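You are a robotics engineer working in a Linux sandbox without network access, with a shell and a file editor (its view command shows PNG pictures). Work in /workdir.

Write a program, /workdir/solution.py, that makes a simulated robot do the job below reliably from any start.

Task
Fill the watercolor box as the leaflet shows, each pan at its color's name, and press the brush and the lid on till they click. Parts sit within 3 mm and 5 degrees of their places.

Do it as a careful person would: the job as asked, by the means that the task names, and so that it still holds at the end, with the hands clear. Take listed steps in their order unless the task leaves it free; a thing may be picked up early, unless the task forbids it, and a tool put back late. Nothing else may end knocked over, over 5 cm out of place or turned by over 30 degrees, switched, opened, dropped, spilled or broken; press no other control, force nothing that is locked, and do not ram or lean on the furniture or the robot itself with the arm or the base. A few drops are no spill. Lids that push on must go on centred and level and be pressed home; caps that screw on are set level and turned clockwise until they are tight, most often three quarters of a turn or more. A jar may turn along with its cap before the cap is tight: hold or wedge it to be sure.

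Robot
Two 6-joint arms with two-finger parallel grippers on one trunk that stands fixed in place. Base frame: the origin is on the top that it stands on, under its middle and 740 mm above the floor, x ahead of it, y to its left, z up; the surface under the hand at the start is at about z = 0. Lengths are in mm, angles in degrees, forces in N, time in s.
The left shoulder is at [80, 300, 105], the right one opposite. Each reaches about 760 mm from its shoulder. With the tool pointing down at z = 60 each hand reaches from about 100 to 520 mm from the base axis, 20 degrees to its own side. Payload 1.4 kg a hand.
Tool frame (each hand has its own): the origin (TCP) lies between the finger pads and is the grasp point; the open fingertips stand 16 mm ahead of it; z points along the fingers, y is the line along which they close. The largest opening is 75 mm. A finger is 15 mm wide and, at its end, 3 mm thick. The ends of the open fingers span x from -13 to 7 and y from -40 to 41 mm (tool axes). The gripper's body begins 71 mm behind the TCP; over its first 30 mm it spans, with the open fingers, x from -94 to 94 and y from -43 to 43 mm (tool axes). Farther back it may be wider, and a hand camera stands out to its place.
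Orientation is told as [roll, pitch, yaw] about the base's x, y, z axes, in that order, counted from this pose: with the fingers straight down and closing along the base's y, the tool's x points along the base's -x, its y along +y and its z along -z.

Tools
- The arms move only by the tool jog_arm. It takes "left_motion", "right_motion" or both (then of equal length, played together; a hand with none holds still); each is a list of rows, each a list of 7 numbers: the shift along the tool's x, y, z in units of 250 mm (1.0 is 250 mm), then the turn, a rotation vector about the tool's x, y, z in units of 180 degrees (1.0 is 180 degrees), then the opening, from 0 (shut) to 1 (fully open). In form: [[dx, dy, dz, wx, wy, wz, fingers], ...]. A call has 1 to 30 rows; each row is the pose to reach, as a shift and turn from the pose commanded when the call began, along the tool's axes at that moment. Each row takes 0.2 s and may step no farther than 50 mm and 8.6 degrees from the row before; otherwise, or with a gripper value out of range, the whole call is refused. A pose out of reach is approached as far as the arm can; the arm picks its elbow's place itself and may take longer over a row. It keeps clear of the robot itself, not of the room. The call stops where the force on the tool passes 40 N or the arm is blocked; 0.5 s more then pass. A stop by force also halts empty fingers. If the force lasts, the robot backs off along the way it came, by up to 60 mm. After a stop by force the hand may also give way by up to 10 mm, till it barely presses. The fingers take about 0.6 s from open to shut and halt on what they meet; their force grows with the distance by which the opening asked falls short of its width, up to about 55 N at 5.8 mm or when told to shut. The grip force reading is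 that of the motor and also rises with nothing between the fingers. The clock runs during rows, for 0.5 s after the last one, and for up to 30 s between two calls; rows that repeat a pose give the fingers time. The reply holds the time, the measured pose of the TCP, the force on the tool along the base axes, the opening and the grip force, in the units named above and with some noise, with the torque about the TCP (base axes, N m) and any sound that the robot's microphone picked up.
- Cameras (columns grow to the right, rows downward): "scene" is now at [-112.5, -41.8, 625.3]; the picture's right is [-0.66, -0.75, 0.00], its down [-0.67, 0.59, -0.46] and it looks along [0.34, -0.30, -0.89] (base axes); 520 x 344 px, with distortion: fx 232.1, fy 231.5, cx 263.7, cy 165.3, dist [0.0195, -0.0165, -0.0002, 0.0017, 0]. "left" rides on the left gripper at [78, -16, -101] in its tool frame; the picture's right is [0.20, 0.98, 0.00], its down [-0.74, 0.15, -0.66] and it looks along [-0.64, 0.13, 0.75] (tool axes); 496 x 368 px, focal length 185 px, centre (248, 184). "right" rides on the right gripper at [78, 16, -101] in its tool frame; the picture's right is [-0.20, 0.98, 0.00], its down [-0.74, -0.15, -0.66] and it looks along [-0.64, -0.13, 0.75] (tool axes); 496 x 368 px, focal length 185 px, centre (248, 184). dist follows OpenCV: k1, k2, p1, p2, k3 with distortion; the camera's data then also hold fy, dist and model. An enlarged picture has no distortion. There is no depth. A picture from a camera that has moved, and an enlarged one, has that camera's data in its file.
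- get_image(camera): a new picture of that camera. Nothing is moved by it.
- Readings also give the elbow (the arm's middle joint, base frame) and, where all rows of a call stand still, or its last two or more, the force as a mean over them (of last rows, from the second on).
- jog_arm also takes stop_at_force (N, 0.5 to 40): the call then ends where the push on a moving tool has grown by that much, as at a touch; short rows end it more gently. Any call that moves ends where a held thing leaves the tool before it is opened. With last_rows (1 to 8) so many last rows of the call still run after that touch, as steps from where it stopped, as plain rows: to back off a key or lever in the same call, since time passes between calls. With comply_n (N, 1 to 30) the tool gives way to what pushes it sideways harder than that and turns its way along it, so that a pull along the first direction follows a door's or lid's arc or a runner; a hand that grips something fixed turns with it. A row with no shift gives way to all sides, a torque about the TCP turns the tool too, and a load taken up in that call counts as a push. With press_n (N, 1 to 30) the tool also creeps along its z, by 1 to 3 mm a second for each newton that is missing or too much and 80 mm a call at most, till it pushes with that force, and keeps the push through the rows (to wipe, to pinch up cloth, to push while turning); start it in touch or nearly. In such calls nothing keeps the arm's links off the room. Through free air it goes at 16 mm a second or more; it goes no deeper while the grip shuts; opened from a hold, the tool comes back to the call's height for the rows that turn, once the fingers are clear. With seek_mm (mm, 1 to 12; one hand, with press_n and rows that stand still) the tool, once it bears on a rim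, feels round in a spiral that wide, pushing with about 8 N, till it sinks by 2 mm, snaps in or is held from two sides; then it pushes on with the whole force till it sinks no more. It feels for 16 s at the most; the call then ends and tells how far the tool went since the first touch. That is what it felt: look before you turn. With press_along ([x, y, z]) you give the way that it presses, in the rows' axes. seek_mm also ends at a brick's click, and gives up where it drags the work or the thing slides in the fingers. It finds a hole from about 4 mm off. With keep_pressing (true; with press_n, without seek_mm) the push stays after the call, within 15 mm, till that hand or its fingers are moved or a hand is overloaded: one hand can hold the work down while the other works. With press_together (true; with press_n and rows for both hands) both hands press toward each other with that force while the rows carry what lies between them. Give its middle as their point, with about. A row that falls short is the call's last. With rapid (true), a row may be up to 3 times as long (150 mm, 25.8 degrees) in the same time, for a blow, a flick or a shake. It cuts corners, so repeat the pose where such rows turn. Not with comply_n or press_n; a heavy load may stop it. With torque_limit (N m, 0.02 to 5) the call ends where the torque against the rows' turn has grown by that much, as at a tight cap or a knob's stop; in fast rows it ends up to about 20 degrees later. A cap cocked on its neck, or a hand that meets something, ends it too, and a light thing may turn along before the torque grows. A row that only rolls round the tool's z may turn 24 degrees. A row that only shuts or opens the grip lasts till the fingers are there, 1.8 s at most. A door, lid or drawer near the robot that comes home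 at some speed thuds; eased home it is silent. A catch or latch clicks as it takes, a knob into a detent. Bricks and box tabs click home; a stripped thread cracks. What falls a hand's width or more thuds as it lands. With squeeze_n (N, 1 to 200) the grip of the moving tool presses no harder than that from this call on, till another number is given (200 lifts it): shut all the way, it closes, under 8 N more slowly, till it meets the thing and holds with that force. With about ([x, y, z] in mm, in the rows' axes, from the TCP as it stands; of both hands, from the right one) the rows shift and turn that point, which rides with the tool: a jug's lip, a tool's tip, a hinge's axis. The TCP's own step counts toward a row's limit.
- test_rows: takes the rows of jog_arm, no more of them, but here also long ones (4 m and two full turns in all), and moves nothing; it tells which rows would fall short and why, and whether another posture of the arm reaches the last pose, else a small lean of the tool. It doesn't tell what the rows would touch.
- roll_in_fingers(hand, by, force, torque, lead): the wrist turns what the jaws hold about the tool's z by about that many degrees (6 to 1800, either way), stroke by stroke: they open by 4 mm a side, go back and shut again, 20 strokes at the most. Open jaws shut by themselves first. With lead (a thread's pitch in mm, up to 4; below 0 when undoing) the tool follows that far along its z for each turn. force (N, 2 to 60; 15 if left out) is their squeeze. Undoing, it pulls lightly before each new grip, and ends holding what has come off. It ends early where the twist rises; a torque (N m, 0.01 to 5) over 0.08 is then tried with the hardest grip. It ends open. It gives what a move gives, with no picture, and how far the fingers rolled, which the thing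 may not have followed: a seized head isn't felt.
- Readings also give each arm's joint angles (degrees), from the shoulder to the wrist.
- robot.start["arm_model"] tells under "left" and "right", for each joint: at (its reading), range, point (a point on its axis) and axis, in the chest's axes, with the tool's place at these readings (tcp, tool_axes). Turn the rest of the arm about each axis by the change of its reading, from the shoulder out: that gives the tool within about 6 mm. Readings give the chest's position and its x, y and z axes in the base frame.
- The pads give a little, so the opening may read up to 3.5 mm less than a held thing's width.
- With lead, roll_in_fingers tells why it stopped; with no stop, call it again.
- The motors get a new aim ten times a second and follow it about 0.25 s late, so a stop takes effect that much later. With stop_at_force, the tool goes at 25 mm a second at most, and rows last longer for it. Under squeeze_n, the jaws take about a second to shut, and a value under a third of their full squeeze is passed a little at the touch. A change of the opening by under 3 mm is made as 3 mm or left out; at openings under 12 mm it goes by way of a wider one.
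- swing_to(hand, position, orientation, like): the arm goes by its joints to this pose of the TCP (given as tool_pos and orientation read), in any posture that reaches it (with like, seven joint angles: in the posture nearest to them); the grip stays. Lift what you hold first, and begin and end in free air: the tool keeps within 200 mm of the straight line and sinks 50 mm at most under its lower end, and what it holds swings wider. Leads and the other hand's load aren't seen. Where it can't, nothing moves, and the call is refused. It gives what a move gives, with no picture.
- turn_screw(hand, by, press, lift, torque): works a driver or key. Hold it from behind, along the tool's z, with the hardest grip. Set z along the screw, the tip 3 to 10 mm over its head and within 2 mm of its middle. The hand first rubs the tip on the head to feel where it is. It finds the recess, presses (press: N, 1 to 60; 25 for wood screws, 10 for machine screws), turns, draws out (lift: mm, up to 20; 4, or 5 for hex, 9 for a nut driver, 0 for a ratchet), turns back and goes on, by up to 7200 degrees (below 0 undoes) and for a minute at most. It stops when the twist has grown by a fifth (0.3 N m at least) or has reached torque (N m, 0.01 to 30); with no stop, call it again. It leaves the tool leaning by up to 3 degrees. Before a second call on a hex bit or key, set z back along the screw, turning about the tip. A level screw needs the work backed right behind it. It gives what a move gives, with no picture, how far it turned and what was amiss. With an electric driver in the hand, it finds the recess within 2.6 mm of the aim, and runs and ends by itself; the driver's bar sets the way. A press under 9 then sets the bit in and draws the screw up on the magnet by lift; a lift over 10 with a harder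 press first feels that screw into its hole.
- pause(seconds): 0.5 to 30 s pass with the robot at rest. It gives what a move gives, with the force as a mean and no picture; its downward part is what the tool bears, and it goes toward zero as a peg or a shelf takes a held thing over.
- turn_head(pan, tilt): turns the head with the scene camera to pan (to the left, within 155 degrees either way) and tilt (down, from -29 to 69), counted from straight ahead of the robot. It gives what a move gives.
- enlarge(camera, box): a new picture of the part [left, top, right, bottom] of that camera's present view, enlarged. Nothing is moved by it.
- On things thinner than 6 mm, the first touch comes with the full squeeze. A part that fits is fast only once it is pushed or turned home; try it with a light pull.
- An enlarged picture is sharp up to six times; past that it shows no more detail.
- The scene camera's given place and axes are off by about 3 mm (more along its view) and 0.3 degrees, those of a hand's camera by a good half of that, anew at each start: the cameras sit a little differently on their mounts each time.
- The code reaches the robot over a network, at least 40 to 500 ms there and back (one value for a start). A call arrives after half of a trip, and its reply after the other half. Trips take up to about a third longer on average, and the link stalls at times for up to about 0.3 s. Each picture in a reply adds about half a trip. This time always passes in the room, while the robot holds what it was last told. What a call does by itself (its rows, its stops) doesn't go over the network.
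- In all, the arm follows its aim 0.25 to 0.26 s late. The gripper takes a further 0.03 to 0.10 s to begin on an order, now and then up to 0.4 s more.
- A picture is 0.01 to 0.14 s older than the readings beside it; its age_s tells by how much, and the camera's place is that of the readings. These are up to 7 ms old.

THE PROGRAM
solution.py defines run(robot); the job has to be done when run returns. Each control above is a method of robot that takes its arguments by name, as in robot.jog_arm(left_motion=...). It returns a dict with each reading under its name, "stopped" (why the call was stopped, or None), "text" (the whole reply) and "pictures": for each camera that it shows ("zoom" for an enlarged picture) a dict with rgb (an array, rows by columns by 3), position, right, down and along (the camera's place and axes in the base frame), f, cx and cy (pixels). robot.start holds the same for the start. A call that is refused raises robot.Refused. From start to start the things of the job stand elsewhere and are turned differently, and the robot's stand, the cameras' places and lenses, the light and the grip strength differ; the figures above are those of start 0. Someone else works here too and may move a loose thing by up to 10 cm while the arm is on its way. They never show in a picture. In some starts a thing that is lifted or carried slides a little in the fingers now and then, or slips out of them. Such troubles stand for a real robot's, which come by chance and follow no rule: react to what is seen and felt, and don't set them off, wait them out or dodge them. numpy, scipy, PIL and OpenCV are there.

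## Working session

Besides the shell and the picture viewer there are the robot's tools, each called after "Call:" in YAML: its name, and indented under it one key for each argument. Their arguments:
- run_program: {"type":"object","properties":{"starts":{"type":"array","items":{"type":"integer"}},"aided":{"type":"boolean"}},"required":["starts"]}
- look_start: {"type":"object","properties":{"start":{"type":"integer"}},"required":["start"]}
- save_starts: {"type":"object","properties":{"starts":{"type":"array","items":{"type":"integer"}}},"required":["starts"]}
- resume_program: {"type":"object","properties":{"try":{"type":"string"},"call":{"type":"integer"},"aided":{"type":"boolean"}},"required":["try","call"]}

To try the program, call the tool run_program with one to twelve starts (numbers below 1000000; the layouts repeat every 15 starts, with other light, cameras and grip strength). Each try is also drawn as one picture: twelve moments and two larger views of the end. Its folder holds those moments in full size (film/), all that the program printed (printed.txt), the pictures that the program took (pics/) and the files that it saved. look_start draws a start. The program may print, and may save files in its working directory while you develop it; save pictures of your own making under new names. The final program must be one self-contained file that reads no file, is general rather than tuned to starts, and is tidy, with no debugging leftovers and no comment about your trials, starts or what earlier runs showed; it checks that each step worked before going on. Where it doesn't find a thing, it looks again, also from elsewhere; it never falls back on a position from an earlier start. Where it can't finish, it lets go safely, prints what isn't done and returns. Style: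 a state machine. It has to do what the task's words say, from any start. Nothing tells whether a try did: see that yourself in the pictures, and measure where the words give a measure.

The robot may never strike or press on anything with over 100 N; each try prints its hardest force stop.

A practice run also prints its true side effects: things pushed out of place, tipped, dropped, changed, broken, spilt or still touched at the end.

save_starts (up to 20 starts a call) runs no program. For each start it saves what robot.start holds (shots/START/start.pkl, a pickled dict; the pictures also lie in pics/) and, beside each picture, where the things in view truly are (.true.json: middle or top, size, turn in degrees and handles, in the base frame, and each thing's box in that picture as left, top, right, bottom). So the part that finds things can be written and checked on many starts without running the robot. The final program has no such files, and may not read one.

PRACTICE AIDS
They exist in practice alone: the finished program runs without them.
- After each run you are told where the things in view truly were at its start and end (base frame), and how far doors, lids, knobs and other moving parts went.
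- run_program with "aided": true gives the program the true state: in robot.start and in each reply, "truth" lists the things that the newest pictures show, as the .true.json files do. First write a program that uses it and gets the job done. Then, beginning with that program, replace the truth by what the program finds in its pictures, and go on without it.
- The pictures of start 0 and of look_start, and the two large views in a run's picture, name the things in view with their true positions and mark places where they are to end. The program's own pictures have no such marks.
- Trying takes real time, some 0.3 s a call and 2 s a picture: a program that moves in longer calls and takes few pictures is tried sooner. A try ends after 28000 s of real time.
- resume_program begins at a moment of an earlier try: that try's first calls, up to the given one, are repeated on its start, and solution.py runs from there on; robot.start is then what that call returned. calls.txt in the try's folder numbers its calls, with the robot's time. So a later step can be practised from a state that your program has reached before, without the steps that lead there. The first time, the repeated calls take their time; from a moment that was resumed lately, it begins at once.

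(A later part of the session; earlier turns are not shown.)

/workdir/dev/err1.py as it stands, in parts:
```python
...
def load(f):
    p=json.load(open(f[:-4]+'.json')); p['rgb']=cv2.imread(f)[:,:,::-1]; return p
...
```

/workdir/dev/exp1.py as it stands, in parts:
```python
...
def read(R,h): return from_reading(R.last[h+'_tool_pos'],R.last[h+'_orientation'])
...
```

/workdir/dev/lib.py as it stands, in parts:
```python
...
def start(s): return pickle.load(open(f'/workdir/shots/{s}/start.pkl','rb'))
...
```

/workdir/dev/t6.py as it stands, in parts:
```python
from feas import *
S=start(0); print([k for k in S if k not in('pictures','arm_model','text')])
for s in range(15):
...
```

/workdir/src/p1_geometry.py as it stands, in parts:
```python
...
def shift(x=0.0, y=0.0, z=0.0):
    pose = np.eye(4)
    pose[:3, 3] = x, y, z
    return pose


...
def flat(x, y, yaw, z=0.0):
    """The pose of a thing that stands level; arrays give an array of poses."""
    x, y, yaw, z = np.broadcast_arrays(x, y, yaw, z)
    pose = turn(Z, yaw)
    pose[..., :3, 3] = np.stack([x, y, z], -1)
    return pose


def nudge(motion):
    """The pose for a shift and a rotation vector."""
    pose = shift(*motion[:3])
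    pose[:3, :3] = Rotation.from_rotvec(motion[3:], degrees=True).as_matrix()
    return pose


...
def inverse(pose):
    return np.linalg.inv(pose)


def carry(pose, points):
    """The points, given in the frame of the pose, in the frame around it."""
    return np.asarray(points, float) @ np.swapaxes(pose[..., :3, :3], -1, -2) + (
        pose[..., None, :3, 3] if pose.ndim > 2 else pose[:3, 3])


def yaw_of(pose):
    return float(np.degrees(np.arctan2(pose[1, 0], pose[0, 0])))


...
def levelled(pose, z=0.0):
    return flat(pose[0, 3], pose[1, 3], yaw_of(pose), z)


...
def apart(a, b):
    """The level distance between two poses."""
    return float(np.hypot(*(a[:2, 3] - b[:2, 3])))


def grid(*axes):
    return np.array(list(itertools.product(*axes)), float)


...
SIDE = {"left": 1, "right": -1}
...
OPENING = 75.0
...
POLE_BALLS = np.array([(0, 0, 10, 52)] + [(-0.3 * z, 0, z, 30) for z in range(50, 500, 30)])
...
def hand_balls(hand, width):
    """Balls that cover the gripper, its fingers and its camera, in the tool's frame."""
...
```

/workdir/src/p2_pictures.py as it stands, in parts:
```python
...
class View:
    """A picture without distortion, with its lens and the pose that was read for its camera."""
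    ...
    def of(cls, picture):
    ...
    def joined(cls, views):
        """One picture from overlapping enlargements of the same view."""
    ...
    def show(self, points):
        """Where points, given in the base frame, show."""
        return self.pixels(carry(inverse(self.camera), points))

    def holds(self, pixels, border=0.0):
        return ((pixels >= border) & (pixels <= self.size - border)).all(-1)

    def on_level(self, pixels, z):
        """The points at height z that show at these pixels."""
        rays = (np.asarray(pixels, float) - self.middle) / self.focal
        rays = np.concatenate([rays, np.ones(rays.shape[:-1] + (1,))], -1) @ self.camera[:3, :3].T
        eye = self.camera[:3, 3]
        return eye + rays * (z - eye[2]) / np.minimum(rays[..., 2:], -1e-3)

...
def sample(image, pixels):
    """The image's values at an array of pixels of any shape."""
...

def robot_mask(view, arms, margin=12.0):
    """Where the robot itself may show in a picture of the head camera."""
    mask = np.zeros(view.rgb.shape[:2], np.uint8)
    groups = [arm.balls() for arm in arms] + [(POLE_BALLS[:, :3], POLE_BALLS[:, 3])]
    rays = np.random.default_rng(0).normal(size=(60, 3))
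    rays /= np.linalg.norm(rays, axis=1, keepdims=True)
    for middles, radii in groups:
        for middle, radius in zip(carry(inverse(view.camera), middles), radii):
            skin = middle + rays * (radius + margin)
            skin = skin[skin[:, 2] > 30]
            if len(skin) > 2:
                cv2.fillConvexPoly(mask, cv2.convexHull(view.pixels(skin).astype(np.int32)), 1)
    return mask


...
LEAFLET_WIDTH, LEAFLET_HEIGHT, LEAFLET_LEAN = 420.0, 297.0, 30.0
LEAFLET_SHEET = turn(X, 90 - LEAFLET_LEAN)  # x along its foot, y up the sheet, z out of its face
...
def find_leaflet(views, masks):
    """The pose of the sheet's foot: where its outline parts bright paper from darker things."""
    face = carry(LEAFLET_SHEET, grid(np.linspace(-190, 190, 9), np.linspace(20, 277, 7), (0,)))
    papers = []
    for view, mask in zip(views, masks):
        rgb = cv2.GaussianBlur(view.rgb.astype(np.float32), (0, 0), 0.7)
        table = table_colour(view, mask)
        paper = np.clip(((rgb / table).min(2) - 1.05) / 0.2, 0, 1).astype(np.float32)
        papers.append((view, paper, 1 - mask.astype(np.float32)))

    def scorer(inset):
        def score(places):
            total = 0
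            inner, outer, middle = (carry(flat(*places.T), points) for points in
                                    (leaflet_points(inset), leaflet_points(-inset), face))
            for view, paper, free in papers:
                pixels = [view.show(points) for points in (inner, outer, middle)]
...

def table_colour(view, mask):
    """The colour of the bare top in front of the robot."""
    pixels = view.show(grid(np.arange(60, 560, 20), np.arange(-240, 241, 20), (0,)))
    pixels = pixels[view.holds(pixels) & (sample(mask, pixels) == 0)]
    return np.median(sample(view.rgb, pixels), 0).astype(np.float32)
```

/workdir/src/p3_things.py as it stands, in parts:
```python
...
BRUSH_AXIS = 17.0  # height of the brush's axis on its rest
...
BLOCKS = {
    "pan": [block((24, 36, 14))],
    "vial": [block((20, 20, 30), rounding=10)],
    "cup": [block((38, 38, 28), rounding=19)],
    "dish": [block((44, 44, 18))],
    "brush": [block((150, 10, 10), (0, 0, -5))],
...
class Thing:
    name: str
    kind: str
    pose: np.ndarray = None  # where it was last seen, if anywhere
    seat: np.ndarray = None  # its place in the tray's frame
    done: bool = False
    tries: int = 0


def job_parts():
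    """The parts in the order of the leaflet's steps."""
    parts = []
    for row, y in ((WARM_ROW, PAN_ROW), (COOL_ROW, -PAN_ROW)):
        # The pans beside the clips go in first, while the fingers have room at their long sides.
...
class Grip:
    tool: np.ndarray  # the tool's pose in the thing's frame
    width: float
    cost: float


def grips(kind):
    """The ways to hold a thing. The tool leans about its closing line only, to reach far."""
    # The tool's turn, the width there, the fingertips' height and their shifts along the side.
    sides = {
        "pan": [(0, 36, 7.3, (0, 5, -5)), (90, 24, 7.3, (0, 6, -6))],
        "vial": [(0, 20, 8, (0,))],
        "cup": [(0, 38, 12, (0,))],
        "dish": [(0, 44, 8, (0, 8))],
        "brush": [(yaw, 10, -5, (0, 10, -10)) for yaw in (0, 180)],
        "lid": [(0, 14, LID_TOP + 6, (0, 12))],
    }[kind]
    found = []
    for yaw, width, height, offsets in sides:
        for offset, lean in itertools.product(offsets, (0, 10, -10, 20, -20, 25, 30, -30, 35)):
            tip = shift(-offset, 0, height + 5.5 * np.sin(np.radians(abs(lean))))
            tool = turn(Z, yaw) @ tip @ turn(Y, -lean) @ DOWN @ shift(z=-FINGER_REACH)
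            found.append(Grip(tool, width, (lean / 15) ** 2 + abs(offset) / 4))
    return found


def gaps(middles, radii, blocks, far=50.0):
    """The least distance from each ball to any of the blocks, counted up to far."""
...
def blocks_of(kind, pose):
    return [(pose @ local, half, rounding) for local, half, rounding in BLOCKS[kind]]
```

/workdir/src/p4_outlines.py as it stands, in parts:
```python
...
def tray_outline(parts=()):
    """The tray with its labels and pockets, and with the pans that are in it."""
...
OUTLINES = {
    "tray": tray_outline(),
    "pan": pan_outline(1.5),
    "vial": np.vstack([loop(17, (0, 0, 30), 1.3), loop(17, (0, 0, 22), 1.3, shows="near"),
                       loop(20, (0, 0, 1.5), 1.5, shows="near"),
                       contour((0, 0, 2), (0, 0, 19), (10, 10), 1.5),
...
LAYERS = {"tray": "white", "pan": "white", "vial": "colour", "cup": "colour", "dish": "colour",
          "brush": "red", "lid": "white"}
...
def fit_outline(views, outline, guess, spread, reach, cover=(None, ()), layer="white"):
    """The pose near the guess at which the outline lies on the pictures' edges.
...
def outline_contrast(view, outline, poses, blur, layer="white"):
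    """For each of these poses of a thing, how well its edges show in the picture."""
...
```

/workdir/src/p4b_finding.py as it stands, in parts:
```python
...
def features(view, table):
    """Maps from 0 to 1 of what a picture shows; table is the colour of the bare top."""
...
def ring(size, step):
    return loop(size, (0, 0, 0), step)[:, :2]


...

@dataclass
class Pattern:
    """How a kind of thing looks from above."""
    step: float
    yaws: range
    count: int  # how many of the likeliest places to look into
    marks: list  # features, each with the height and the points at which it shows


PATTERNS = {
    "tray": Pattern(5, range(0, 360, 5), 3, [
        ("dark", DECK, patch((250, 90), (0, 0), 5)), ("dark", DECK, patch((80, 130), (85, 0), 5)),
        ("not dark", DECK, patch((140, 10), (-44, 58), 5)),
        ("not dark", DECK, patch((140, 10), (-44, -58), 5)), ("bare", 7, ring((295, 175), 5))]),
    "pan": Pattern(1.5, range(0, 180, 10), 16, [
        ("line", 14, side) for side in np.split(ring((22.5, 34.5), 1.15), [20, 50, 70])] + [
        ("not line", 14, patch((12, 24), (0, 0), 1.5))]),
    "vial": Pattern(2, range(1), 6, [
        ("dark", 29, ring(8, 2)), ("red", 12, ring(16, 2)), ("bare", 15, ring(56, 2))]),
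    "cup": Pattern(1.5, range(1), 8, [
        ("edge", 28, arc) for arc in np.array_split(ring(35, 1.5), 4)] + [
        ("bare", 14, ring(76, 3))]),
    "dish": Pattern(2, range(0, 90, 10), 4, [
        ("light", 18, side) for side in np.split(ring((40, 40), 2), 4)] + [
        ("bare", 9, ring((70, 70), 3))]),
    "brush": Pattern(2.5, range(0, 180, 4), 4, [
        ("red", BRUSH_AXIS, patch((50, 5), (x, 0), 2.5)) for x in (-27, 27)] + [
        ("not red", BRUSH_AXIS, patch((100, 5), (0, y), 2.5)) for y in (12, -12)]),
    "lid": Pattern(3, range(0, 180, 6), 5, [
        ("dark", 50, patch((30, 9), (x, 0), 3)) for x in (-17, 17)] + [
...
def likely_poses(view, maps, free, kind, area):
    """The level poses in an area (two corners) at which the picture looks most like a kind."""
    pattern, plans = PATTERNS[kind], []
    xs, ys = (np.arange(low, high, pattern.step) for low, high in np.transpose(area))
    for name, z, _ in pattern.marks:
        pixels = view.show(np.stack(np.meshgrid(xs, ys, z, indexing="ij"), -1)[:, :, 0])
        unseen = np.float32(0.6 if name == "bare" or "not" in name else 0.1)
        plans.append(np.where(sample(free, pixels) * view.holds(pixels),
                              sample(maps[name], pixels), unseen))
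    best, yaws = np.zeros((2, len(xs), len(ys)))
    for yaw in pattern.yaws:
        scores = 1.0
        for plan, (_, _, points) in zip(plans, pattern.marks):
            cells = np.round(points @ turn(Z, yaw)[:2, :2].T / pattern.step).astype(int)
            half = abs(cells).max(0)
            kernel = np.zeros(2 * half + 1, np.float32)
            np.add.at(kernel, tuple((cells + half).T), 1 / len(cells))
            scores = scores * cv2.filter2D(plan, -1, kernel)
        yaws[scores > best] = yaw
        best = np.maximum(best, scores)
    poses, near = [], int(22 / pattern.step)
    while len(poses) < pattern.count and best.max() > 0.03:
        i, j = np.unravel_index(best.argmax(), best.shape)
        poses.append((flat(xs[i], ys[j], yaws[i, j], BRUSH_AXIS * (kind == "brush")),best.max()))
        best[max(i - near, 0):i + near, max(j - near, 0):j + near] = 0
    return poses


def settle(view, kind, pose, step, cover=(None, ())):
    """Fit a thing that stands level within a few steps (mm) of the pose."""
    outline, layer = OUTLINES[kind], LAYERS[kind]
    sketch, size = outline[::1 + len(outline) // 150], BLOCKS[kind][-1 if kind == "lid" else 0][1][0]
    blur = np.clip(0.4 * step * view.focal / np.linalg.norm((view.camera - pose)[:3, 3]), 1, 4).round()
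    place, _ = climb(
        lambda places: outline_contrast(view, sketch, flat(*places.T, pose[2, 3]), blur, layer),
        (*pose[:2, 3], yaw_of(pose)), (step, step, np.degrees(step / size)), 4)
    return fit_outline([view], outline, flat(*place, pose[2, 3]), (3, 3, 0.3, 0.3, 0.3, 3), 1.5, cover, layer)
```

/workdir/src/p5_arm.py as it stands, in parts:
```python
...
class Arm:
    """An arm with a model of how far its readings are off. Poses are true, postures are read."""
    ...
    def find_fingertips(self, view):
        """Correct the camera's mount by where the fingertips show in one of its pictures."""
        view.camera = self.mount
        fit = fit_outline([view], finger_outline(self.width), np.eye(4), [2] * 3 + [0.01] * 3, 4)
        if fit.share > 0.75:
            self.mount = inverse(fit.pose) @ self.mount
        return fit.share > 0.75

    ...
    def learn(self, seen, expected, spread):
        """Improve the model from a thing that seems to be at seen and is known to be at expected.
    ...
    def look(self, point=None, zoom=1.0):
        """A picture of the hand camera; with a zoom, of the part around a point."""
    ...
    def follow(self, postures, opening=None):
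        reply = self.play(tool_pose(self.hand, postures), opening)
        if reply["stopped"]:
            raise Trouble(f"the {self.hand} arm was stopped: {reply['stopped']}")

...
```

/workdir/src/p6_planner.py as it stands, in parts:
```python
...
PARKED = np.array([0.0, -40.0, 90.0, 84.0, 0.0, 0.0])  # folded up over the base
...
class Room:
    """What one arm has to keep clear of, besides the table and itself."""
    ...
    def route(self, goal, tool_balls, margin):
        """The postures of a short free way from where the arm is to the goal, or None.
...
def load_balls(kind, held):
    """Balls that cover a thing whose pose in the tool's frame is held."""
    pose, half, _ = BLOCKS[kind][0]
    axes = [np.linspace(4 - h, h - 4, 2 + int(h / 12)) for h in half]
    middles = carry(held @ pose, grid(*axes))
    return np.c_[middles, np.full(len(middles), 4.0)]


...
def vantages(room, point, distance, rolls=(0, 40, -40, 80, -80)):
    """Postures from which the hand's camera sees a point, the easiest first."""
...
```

```bash
cd /workdir; python3 - <<'E'
import re
def sub(f,a,b):
    s=open(f).read(); assert a in s,(f,a); open(f,'w').write(s.replace(a,b))
# pictures: masks say where the view is free
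s=open('src/p2_pictures.py').read()
s=s.replace('''def robot_mask(view, arms, margin=12.0):
    """Where the robot itself may show in a picture of the head camera."""
    mask = np.zeros(view.rgb.shape[:2], np.uint8)
''','''def past_robot(view, arms, margin=12.0):
    """A mask of where the robot itself does not show in a picture."""
    mask = np.ones(view.rgb.shape[:2], np.uint8)
''').replace("view.pixels(skin).astype(np.int32)), 1)\n    return mask\n",'''view.pixels(skin).astype(np.int32)), 0)
    return mask


def ground_colour(view, middle, radius, free=None):
    """The colour of the bare top around a point, though dark things may cover much of it."""
    steps = np.linspace(-radius, radius, 25)
    pixels = view.show(grid(middle[0] + steps, middle[1] + steps, (0,)))
    pixels = pixels[view.holds(pixels) & (free is None or sample(free, pixels) > 0)]
    colours = sample(view.rgb, np.vstack([pixels, view.size / 2])).astype(np.float32)
    colours = colours[np.argsort(colours.sum(1))]
    return np.median(colours[len(colours) * 9 // 20:len(colours) * 3 // 4 + 1], 0)
''')
s=s.replace('''        table = table_colour(view, mask)
''','''        table = ground_colour(view, (300, 0), 240, mask)
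''').replace("papers.append((view, paper, 1 - mask.astype(np.float32)))","papers.append((view, paper, mask.astype(np.float32)))")
s=s[:s.index('\n\ndef table_colour')]
open('src/p2_pictures.py','w').write(s)

s=open('src/p3_things.py').read()
s=s.replace('''@dataclass
class Thing:''','''@dataclass(eq=False)
class Thing:''').replace('''    tries: int = 0
''','''    tries: int = 0
    missed: list = field(default_factory=list)  # where a close look did not show it

    @property
    def middle(self):
        return carry(self.pose, (0, 0, 49 if self.kind == "lid" else BLOCKS[self.kind][0][0][2, 3]))
''').replace('''    cost: float


def grips''','''    cost: float
    crosswise: bool  # the fingers close along the thing's x


def grips''').replace("abs(offset) / 4))","abs(offset) / 4, yaw == 90))")
open('src/p3_things.py','w').write(s)

s=open('src/p4b_finding.py').read()
s=s.replace("    count: int  # how many of the likeliest places to look into\n","    count: int  # how many of the likeliest places to look into\n    share: float  # of its edges, how many have to show there\n")
for k,v in (('range(0, 360, 5), 3',.6),('range(0, 180, 10), 16',.5),('range(1), 6',.55),('range(1), 8',.4),('range(0, 90, 10), 4',.7),('range(0, 180, 4), 4',.55),('range(0, 180, 6), 5',.65)):
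    assert k+', [' in s; s=s.replace(k+', [',f'{k}, {v}, [')
# order: the cup comes after the things that it may be mistaken for
a=s.index('    "cup": Pattern'); b=s.index('    "dish": Pattern'); c=s.index('    "lid": Pattern')
s=s[:a]+s[b:c]+s[a:b]+s[c:]
s=s.replace('range(1), 8, 0.4','range(1), 14, 0.4')
s=s[:s.index('    poses, near = [], int(22')]+'''    poses, near = [], int(22 / pattern.step)
    while len(poses) < pattern.count and best.max() > 0.1:
        i, j = np.unravel_index(best.argmax(), best.shape)
        poses.append(flat(xs[i], ys[j], yaws[i, j]))
        best[max(i - near, 0):i + near, max(j - near, 0):j + near] = 0
    if kind == "brush":  # only its red part was looked for, which lies off its middle
        return [pose @ flat(x, 0, yaw, BRUSH_AXIS) for pose in poses
                for x, yaw in ((19, 0), (-19, 180))]
    return poses


def settle(view, kind, pose, reach, twist, spread, cover, outline=None):
    """Fit a thing that lies within reach (mm) and twist (degrees) of the pose."""
    outline, layer = OUTLINES[kind] if outline is None else outline, LAYERS[kind]
    scale = view.focal / np.linalg.norm((view.camera - pose)[:3, 3])
    step = max(reach / 9, 1.0, 1.3 / scale)
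    turns = int(np.radians(twist) * abs(outline[:, :2]).max() / step / 1.5 + 0.7)
    shifts = np.linspace(-reach, reach, 2 * int(reach / step) + 1)
    yaws = np.linspace(-twist, twist, 2 * turns + 1) * (turns > 0)
    poses = pose @ flat(*grid(shifts, shifts, yaws).T)
    contrasts = outline_contrast(view, outline[::1 + len(outline) // 120], poses,
                                 float(np.clip(round(step * scale / 1.5), 1, 4)), layer)
    fits = []
    for _ in range(1 + int(reach / 10)):
        best = poses[contrasts.argmax()]
        contrasts[np.hypot(*(poses - best)[:, :2, 3].T) < 2.5 * step] = -1
        fits.append(fit_outline([view], outline, best, spread, 1.5 * step, cover, layer))
    return max(fits, key=lambda fit: fit.share)


# Each paint's red, green and blue, as the root of their ratio to those of the bare top.
PAINTS = {
    "yellow": (1.31, 1.23, 0.68), "orange": (1.30, 0.99, 0.68), "red": (1.25, 0.68, 0.70),
    "pink": (1.30, 0.86, 1.05), "purple": (0.95, 0.73, 1.10), "blue": (0.68, 0.87, 1.22),
    "teal": (0.66, 1.12, 1.12), "green": (0.74, 1.10, 0.80), "brown": (0.94, 0.79, 0.70),
    "black": (0.70, 0.70, 0.70),
}


def paint_of(view, pose, table):
    """The name of the paint in the pan at this pose, or None if it is like none of them."""
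    pixels = view.show(carry(pose, grid(np.linspace(-7, 7, 5), np.linspace(-12, 12, 7), (14,))))
    shades = np.sqrt(np.median(sample(view.rgb, pixels), 0) / table)
    misses = shades - np.array(list(PAINTS.values()))
    misses = np.linalg.norm(misses - 0.5 * misses.mean(1, keepdims=True), axis=1)
    return list(PAINTS)[misses.argmin()] if misses.min() < 0.2 else None
'''
open('src/p4b_finding.py','w').write(s)
E
cat > src/p7_bench.py <<'E'
# ---------------------------------------------------------------------------------------------
# The bench: what is known of the things on it, and the ways to look at them
# ---------------------------------------------------------------------------------------------

AREA = ((-60, -900), (920, 900))  # the corners of the part of the table that is searched
LEVEL = (3, 3, 0.3, 0.3, 0.3, 3)  # the doubt in the pose of a thing that is taken to stand level
LOOSE = (5, 5, 3, 1, 1, 3)  # the same, as seen from an arm whose errors are not quite known


class Bench:
    def __init__(self, robot):
        self.robot = robot
        self.arms = [Arm(robot, hand) for hand in SIDE]
        self.tray, self.leaflet, self.rest = (Thing(k, k) for k in ("tray", "leaflet", "rest"))
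        self.parts = job_parts()
        self.overviews = []  # the head camera's latest pictures, each with its mask
        self.footholds = [pose[:2, 3] for pose in (np.eye(4), *map(arm_base, SIDE))]

    def things(self, *skip):
        return [thing for thing in (self.tray, self.leaflet, self.rest, *self.parts)
                if thing.pose is not None and thing not in skip]

    def blocks(self, *skip):
        return [block for thing in self.things(*skip) for block in blocks_of(thing.kind, thing.pose)]

    def other(self, arm):
        return self.arms[1 - self.arms.index(arm)]

    def room(self, arm, *skip):
        middles, radii = self.other(arm).balls()
        return Room(arm, self.blocks(*skip),
                    (np.vstack([middles, POLE_BALLS[:, :3]]), np.r_[radii, POLE_BALLS[:, 3]]))

    # Moving through free air

    def go(self, arm, postures, opening=None, load=None):
        """Take an arm to the first of these postures that it can get to; tells whether it did."""
        balls = hand_balls(arm.hand, round(max(arm.width, opening or 0)))
        if load is not None:
            balls = np.vstack([balls, load_balls(load.kind, arm.held)])
        room = self.room(arm, load)
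        for margin, posture in itertools.product((20 if arm.looks > 1 else 30, 10), postures[:6]):
            way = room.route(posture, balls, margin)
            if way is not None:
                arm.follow(way, opening)
                return True
        return False

    def park(self, arm, swing=0.0):
        posture = np.r_[swing * SIDE[arm.hand], PARKED[1:]]
        return abs(arm.joints - posture).max() < 8 or self.go(arm, [posture])

    # Searching

    def overview(self):
        """A sharp picture of all that the head camera sees, with its mask."""
        size = np.array(self.robot.start["pictures"]["scene"]["rgb"].shape[1::-1])
        corners = grid(*np.outer(size, (0, 0.3, 0.6)))
        view = View.joined([View.of(self.robot.enlarge(
            camera="scene", box=[int(edge) for edge in (*corner, *(corner + 0.4 * size))]
        )["pictures"]["zoom"]) for corner in corners])
        self.overviews = self.overviews[-2:] + [(view, past_robot(view, self.arms))]
        return self.overviews[-1]

    def find_leaflet(self):
        self.leaflet.pose, _ = find_leaflet(*zip(*self.overviews))

    def without_leaflet(self, view, free):
        corners = np.vstack([carry(LEAFLET_SHEET, grid((-210, 210), (0, LEAFLET_HEIGHT), (0,))),
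                             grid((-210, 210), (190,), (0,))])
        edges = [a + (b - a) * share for a, b in itertools.combinations(corners, 2)
                 for share in np.linspace(0, 1, 12)]
        seen = carry(inverse(view.camera) @ self.leaflet.pose, edges)
        seen, free = seen[seen[:, 2] > 20], free.copy()
        if len(seen) > 2:
            cv2.fillConvexPoly(free, cv2.convexHull(view.pixels(seen).astype(np.int32)), 0)
        return free

    def search(self, view, free, arm=None):
        """Note where this picture shows the tray and the parts that are not in it yet."""
        middle = (300, 0) if arm is None else view.on_level(view.size / 2, 0)[:2]
        area = AREA if arm is None else middle + np.array([[-250], [250]])
        table = ground_colour(view, middle, 240, free)
        maps, free = features(view, table), self.without_leaflet(view, free)
        cover = self.cover(arm or self.arms[0], self.other(arm or self.arms[0]))
        taken = [part for part in self.parts if part.done]
        for kind, pattern in PATTERNS.items():
            wanted = {thing.name: thing for thing in (self.tray, *self.parts)
                      if thing.kind == kind and thing not in taken}
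            if not wanted or kind == "tray" and arm is not None:
                continue
            reach, twist = 1.5 * pattern.step, 0.7 * pattern.yaws.step * (len(pattern.yaws) > 1)
            fits = [settle(view, kind, pose, reach * (1 + (kind == "brush")), twist,
                           LEVEL if arm is None else LOOSE, cover, self.outline(kind))
                    for pose in likely_poses(view, maps, free, kind, area)]
            for fit in sorted(fits, key=lambda fit: -fit.share):
                name = paint_of(view, fit.pose, table) if kind == "pan" else kind
                pose = levelled(fit.pose, BRUSH_AXIS * (kind == "brush"))
                solid = [blocks_of(thing.kind, thing.pose)[0] for thing in taken]
                if (fit.share > pattern.share and fit.count > 0.3 * len(OUTLINES[kind])
                        and name in wanted and gaps(pose[:3, 3] + (0, 0, 10), 0, solid) > 5
                        and all(apart(pose, miss) > 15 for miss in wanted[name].missed)):
                    taken.append(wanted.pop(name))
                    self.put(taken[-1], pose)

    def put(self, thing, pose):
        """Note a thing's pose; what lies in the tray goes along with it."""
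        thing.pose = pose
        self.footholds.append(pose[:2, 3])
        if thing.kind == "brush" and pose[2, 3] > BRUSH_AXIS - 5:
            self.rest.pose = levelled(pose) @ shift(-3)
        if thing is self.tray:
            for part in self.parts:
                part.pose = pose @ part.seat if part.done else part.pose

    def find(self, *things):
        """Look from more and more places until the poses of these things are known."""
        for picture in self.pictures():
            self.search(*picture)
            if all(thing.pose is not None for thing in things):
                return True
        return False

    def pictures(self):
        """Pictures with their masks: past the arms, to the sides, then with the hands' cameras."""
        for swing in (0, 60):
            for arm in self.arms:
                self.park(arm, swing)
            yield self.overview()
        for arm in self.arms:
            self.park(arm)
        for spot in self.blind_spots() if self.tray.pose is not None else ():
            arm = self.arms[int(spot[1] < 0)]
            if self.take(arm) and self.go(arm, vantages(self.room(arm), spot, 150), OPENING):
                view = arm.look()
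                yield view, past_robot(view, self.arms, 5), arm
        pan, tilt = (float(angle) for angle in self.robot.start["head pan, tilt"])
        for arm in self.arms:
            self.park(arm)
        for aside in (35, -35, 0):
            self.robot.turn_head(pan=pan + aside, tilt=tilt)
            yield self.overview()

    def blind_spots(self):
        """Places near the known things that the head camera could not see, the nearest first."""
        spots = grid(np.arange(40, 720, 20), np.arange(-760, 761, 20), (12,))
        for view, free in self.overviews:
            pixels = view.show(spots)
            spots = spots[sample(self.without_leaflet(view, free), pixels) * view.holds(pixels) == 0]
        spots = spots[cdist(spots[:, :2], self.footholds[:3]).min(1) > 75]
        spots = spots[gaps(spots, 0, blocks_of("leaflet", self.leaflet.pose)) > 15]
        chosen = []
        for _ in range(8):
            if len(spots):
                chosen.append(spots[cdist(spots[:, :2], self.footholds[3:]).min(1).argmin()])
                spots = spots[np.linalg.norm(spots - chosen[-1], axis=1) > 130]
        return chosen

    def bare_spots(self, radius):
        """Places that surely lie on the table, and round which it is bare."""
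        spots = grid(np.arange(60, 620, 20), np.arange(-560, 561, 20), (0,))
        planes = ConvexHull(self.footholds).equations
        spots = spots[(spots[:, :2] @ planes[:, :2].T + planes[:, 2]).max(1) < 0]
        spots = spots[gaps(spots + (0, 0, 2), radius, self.blocks()) > 0]
        view, free = self.overviews[-1]
        bare = features(view, ground_colour(view, (300, 0), 240, free))["bare"] * free
        disc = np.pad(np.vstack([ring(size * radius, 4) for size in (0.4, 1, 1.6, 2)]), ((0, 0), (0, 1)))
        return spots[sample(bare, view.show(spots[:, None] + disc)).mean(1) > 0.9]

    # Looking from close by

    def outline(self, kind):
        return tray_outline(self.parts) if kind == "tray" else OUTLINES[kind]

    def cover(self, *arms, blocks=()):
        """The hands' balls and these blocks, as things that may hide edges."""
        balls = [np.c_[arm.balls()][20:] for arm in arms]
        return (np.vstack(balls)[:, :3], np.vstack(balls)[:, 3] + 1), blocks

    def take(self, arm):
        """Make this the working arm: park the other, and learn its errors from the tray."""
        self.park(self.other(arm))
        for rolls in ((0, 30, -30), (70, 50, 30), (-70, -50, -30))[arm.lessons:]:
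            arm.find_fingertips()
            if self.go(arm, vantages(self.room(arm), self.tray.middle, 110, rolls), OPENING):
                self.see_tray(arm, learn=True)
            arm.lessons += 1
        return True

    def see_tray(self, arm, load=None, learn=False):
        """The tray's pose as this arm's camera sees it, or None."""
        view, tray = arm.look(), self.tray
        blocks = [] if load is None or load.kind == "lid" else blocks_of(load.kind, arm.load_pose)
        for part in self.parts:
            if part.done and part.kind != "lid":
                blocks += ([(part.pose @ shift(z=5.5), np.array([11, 17, 5.5]), 0)]
                           if part.kind == "pan" else blocks_of(part.kind, part.pose))
        cover, outline = self.cover(arm, blocks=blocks), self.outline("tray")
        fit = fit_outline([view], outline, tray.pose, (4, 4, 2, 0.7, 0.7, 1), 4, cover)
        if fit.share < 0.7 or arm.looks < 3:
            wide = settle(view, "tray", tray.pose, 40, 8, (20, 20, 10, 3, 3, 5), cover, outline)
            fit = max(wide, fit, key=lambda found: found.share)
        if fit.share < 0.5 or fit.count < 150:
            return None
        if learn and (arm.looks < 3 or apart(fit.pose, tray.pose) < 12):
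            return arm.learn(fit.pose, tray.pose, (1.5, 1.5, 0.6, 0.2, 0.2, 0.4))
        if learn:
            self.put(tray, levelled(fit.pose))
        return fit.pose

    def see(self, arm, thing, reach=12.0):
        """Measure a part that lies under the hand; tells whether it is there."""
        kind, known = thing.kind, thing.pose
        view = arm.look(thing.middle, 2 if kind in ("lid", "brush") or reach > 20 else 3)
        guesses = [known, known @ flat(-38, 0, 180)] if kind == "brush" else [known]
        fit = max((settle(view, kind, guess, reach, 0 if kind in ROUND else 5, LOOSE,
                          self.cover(arm)) for guess in guesses), key=lambda found: found.share)
        if fit.share < 0.6 or fit.count < 0.3 * len(OUTLINES[kind]):
            return False
        if kind == "pan" and known[2, 3] < 4 and thing.name != paint_of(
                view, fit.pose, ground_colour(view, thing.middle, 50)):
            return False
        seen = fit.pose
        if kind != "brush" and known[2, 3] < 4:
            doubt = 4 if arm.looks < 3 or apart(seen, known) < 10 else 100
            seen = arm.learn(seen, levelled(known), np.hypot(
                2 * fit.spread, (doubt, doubt, 0.7, 1.5, 1.5, 100 if kind in ROUND else doubt)))
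        height = seen[2, 3] if kind == "pan" else (seen[2, 3] + known[2, 3]) / 2
        self.put(thing, flat(*seen[:2, 3], yaw_of(known if kind in ROUND else seen), height))
        return True

    def see_load(self, arm, part, grip):
        """Measure how a part lies in the fingers; tells whether it was seen there."""
        kind, layer, outline = part.kind, LAYERS[part.kind], OUTLINES[part.kind]
        middle = carry(arm.load_pose @ inverse(part.pose), part.middle)
        view = arm.look(middle, 2 if kind in ("lid", "brush") else 3.5)
        order = [1, 0, 2, 4, 3, 5] if grip.crosswise else list(range(6))
        spread, cover = np.array([3, 0.4, 2.5, 0.6, 4, 0.6])[order], self.cover(arm)
        fit = fit_outline([view], outline, arm.load_pose, spread, 3, cover, layer)
        if fit.share < 0.8:
            slips = grid(np.arange(-14, 14.1, 1.5), (0,), np.arange(-12, 5, 1.5), (0,),
                         np.arange(-24, 25, 4), (0,))[:, order]
            pivot = shift(*carry(grip.tool, (0, 0, 10)))
            poses = arm.pose @ inverse(grip.tool) @ pivot @ np.array(
                [nudge(slip) for slip in slips]) @ inverse(pivot)
            contrasts = outline_contrast(view, outline[::1 + len(outline) // 100], poses, 3, layer)
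            fits = [fit_outline([view], outline, pose, spread, 2, cover, layer)
                    for pose in poses[np.argsort(-contrasts)[:3]]]
            fit = max(fit, *fits, key=lambda found: found.share)
        if fit.share > 0.55:
            arm.held = inverse(arm.pose) @ fit.pose
        return fit.share > 0.55
E
```

```text
(no output)
```

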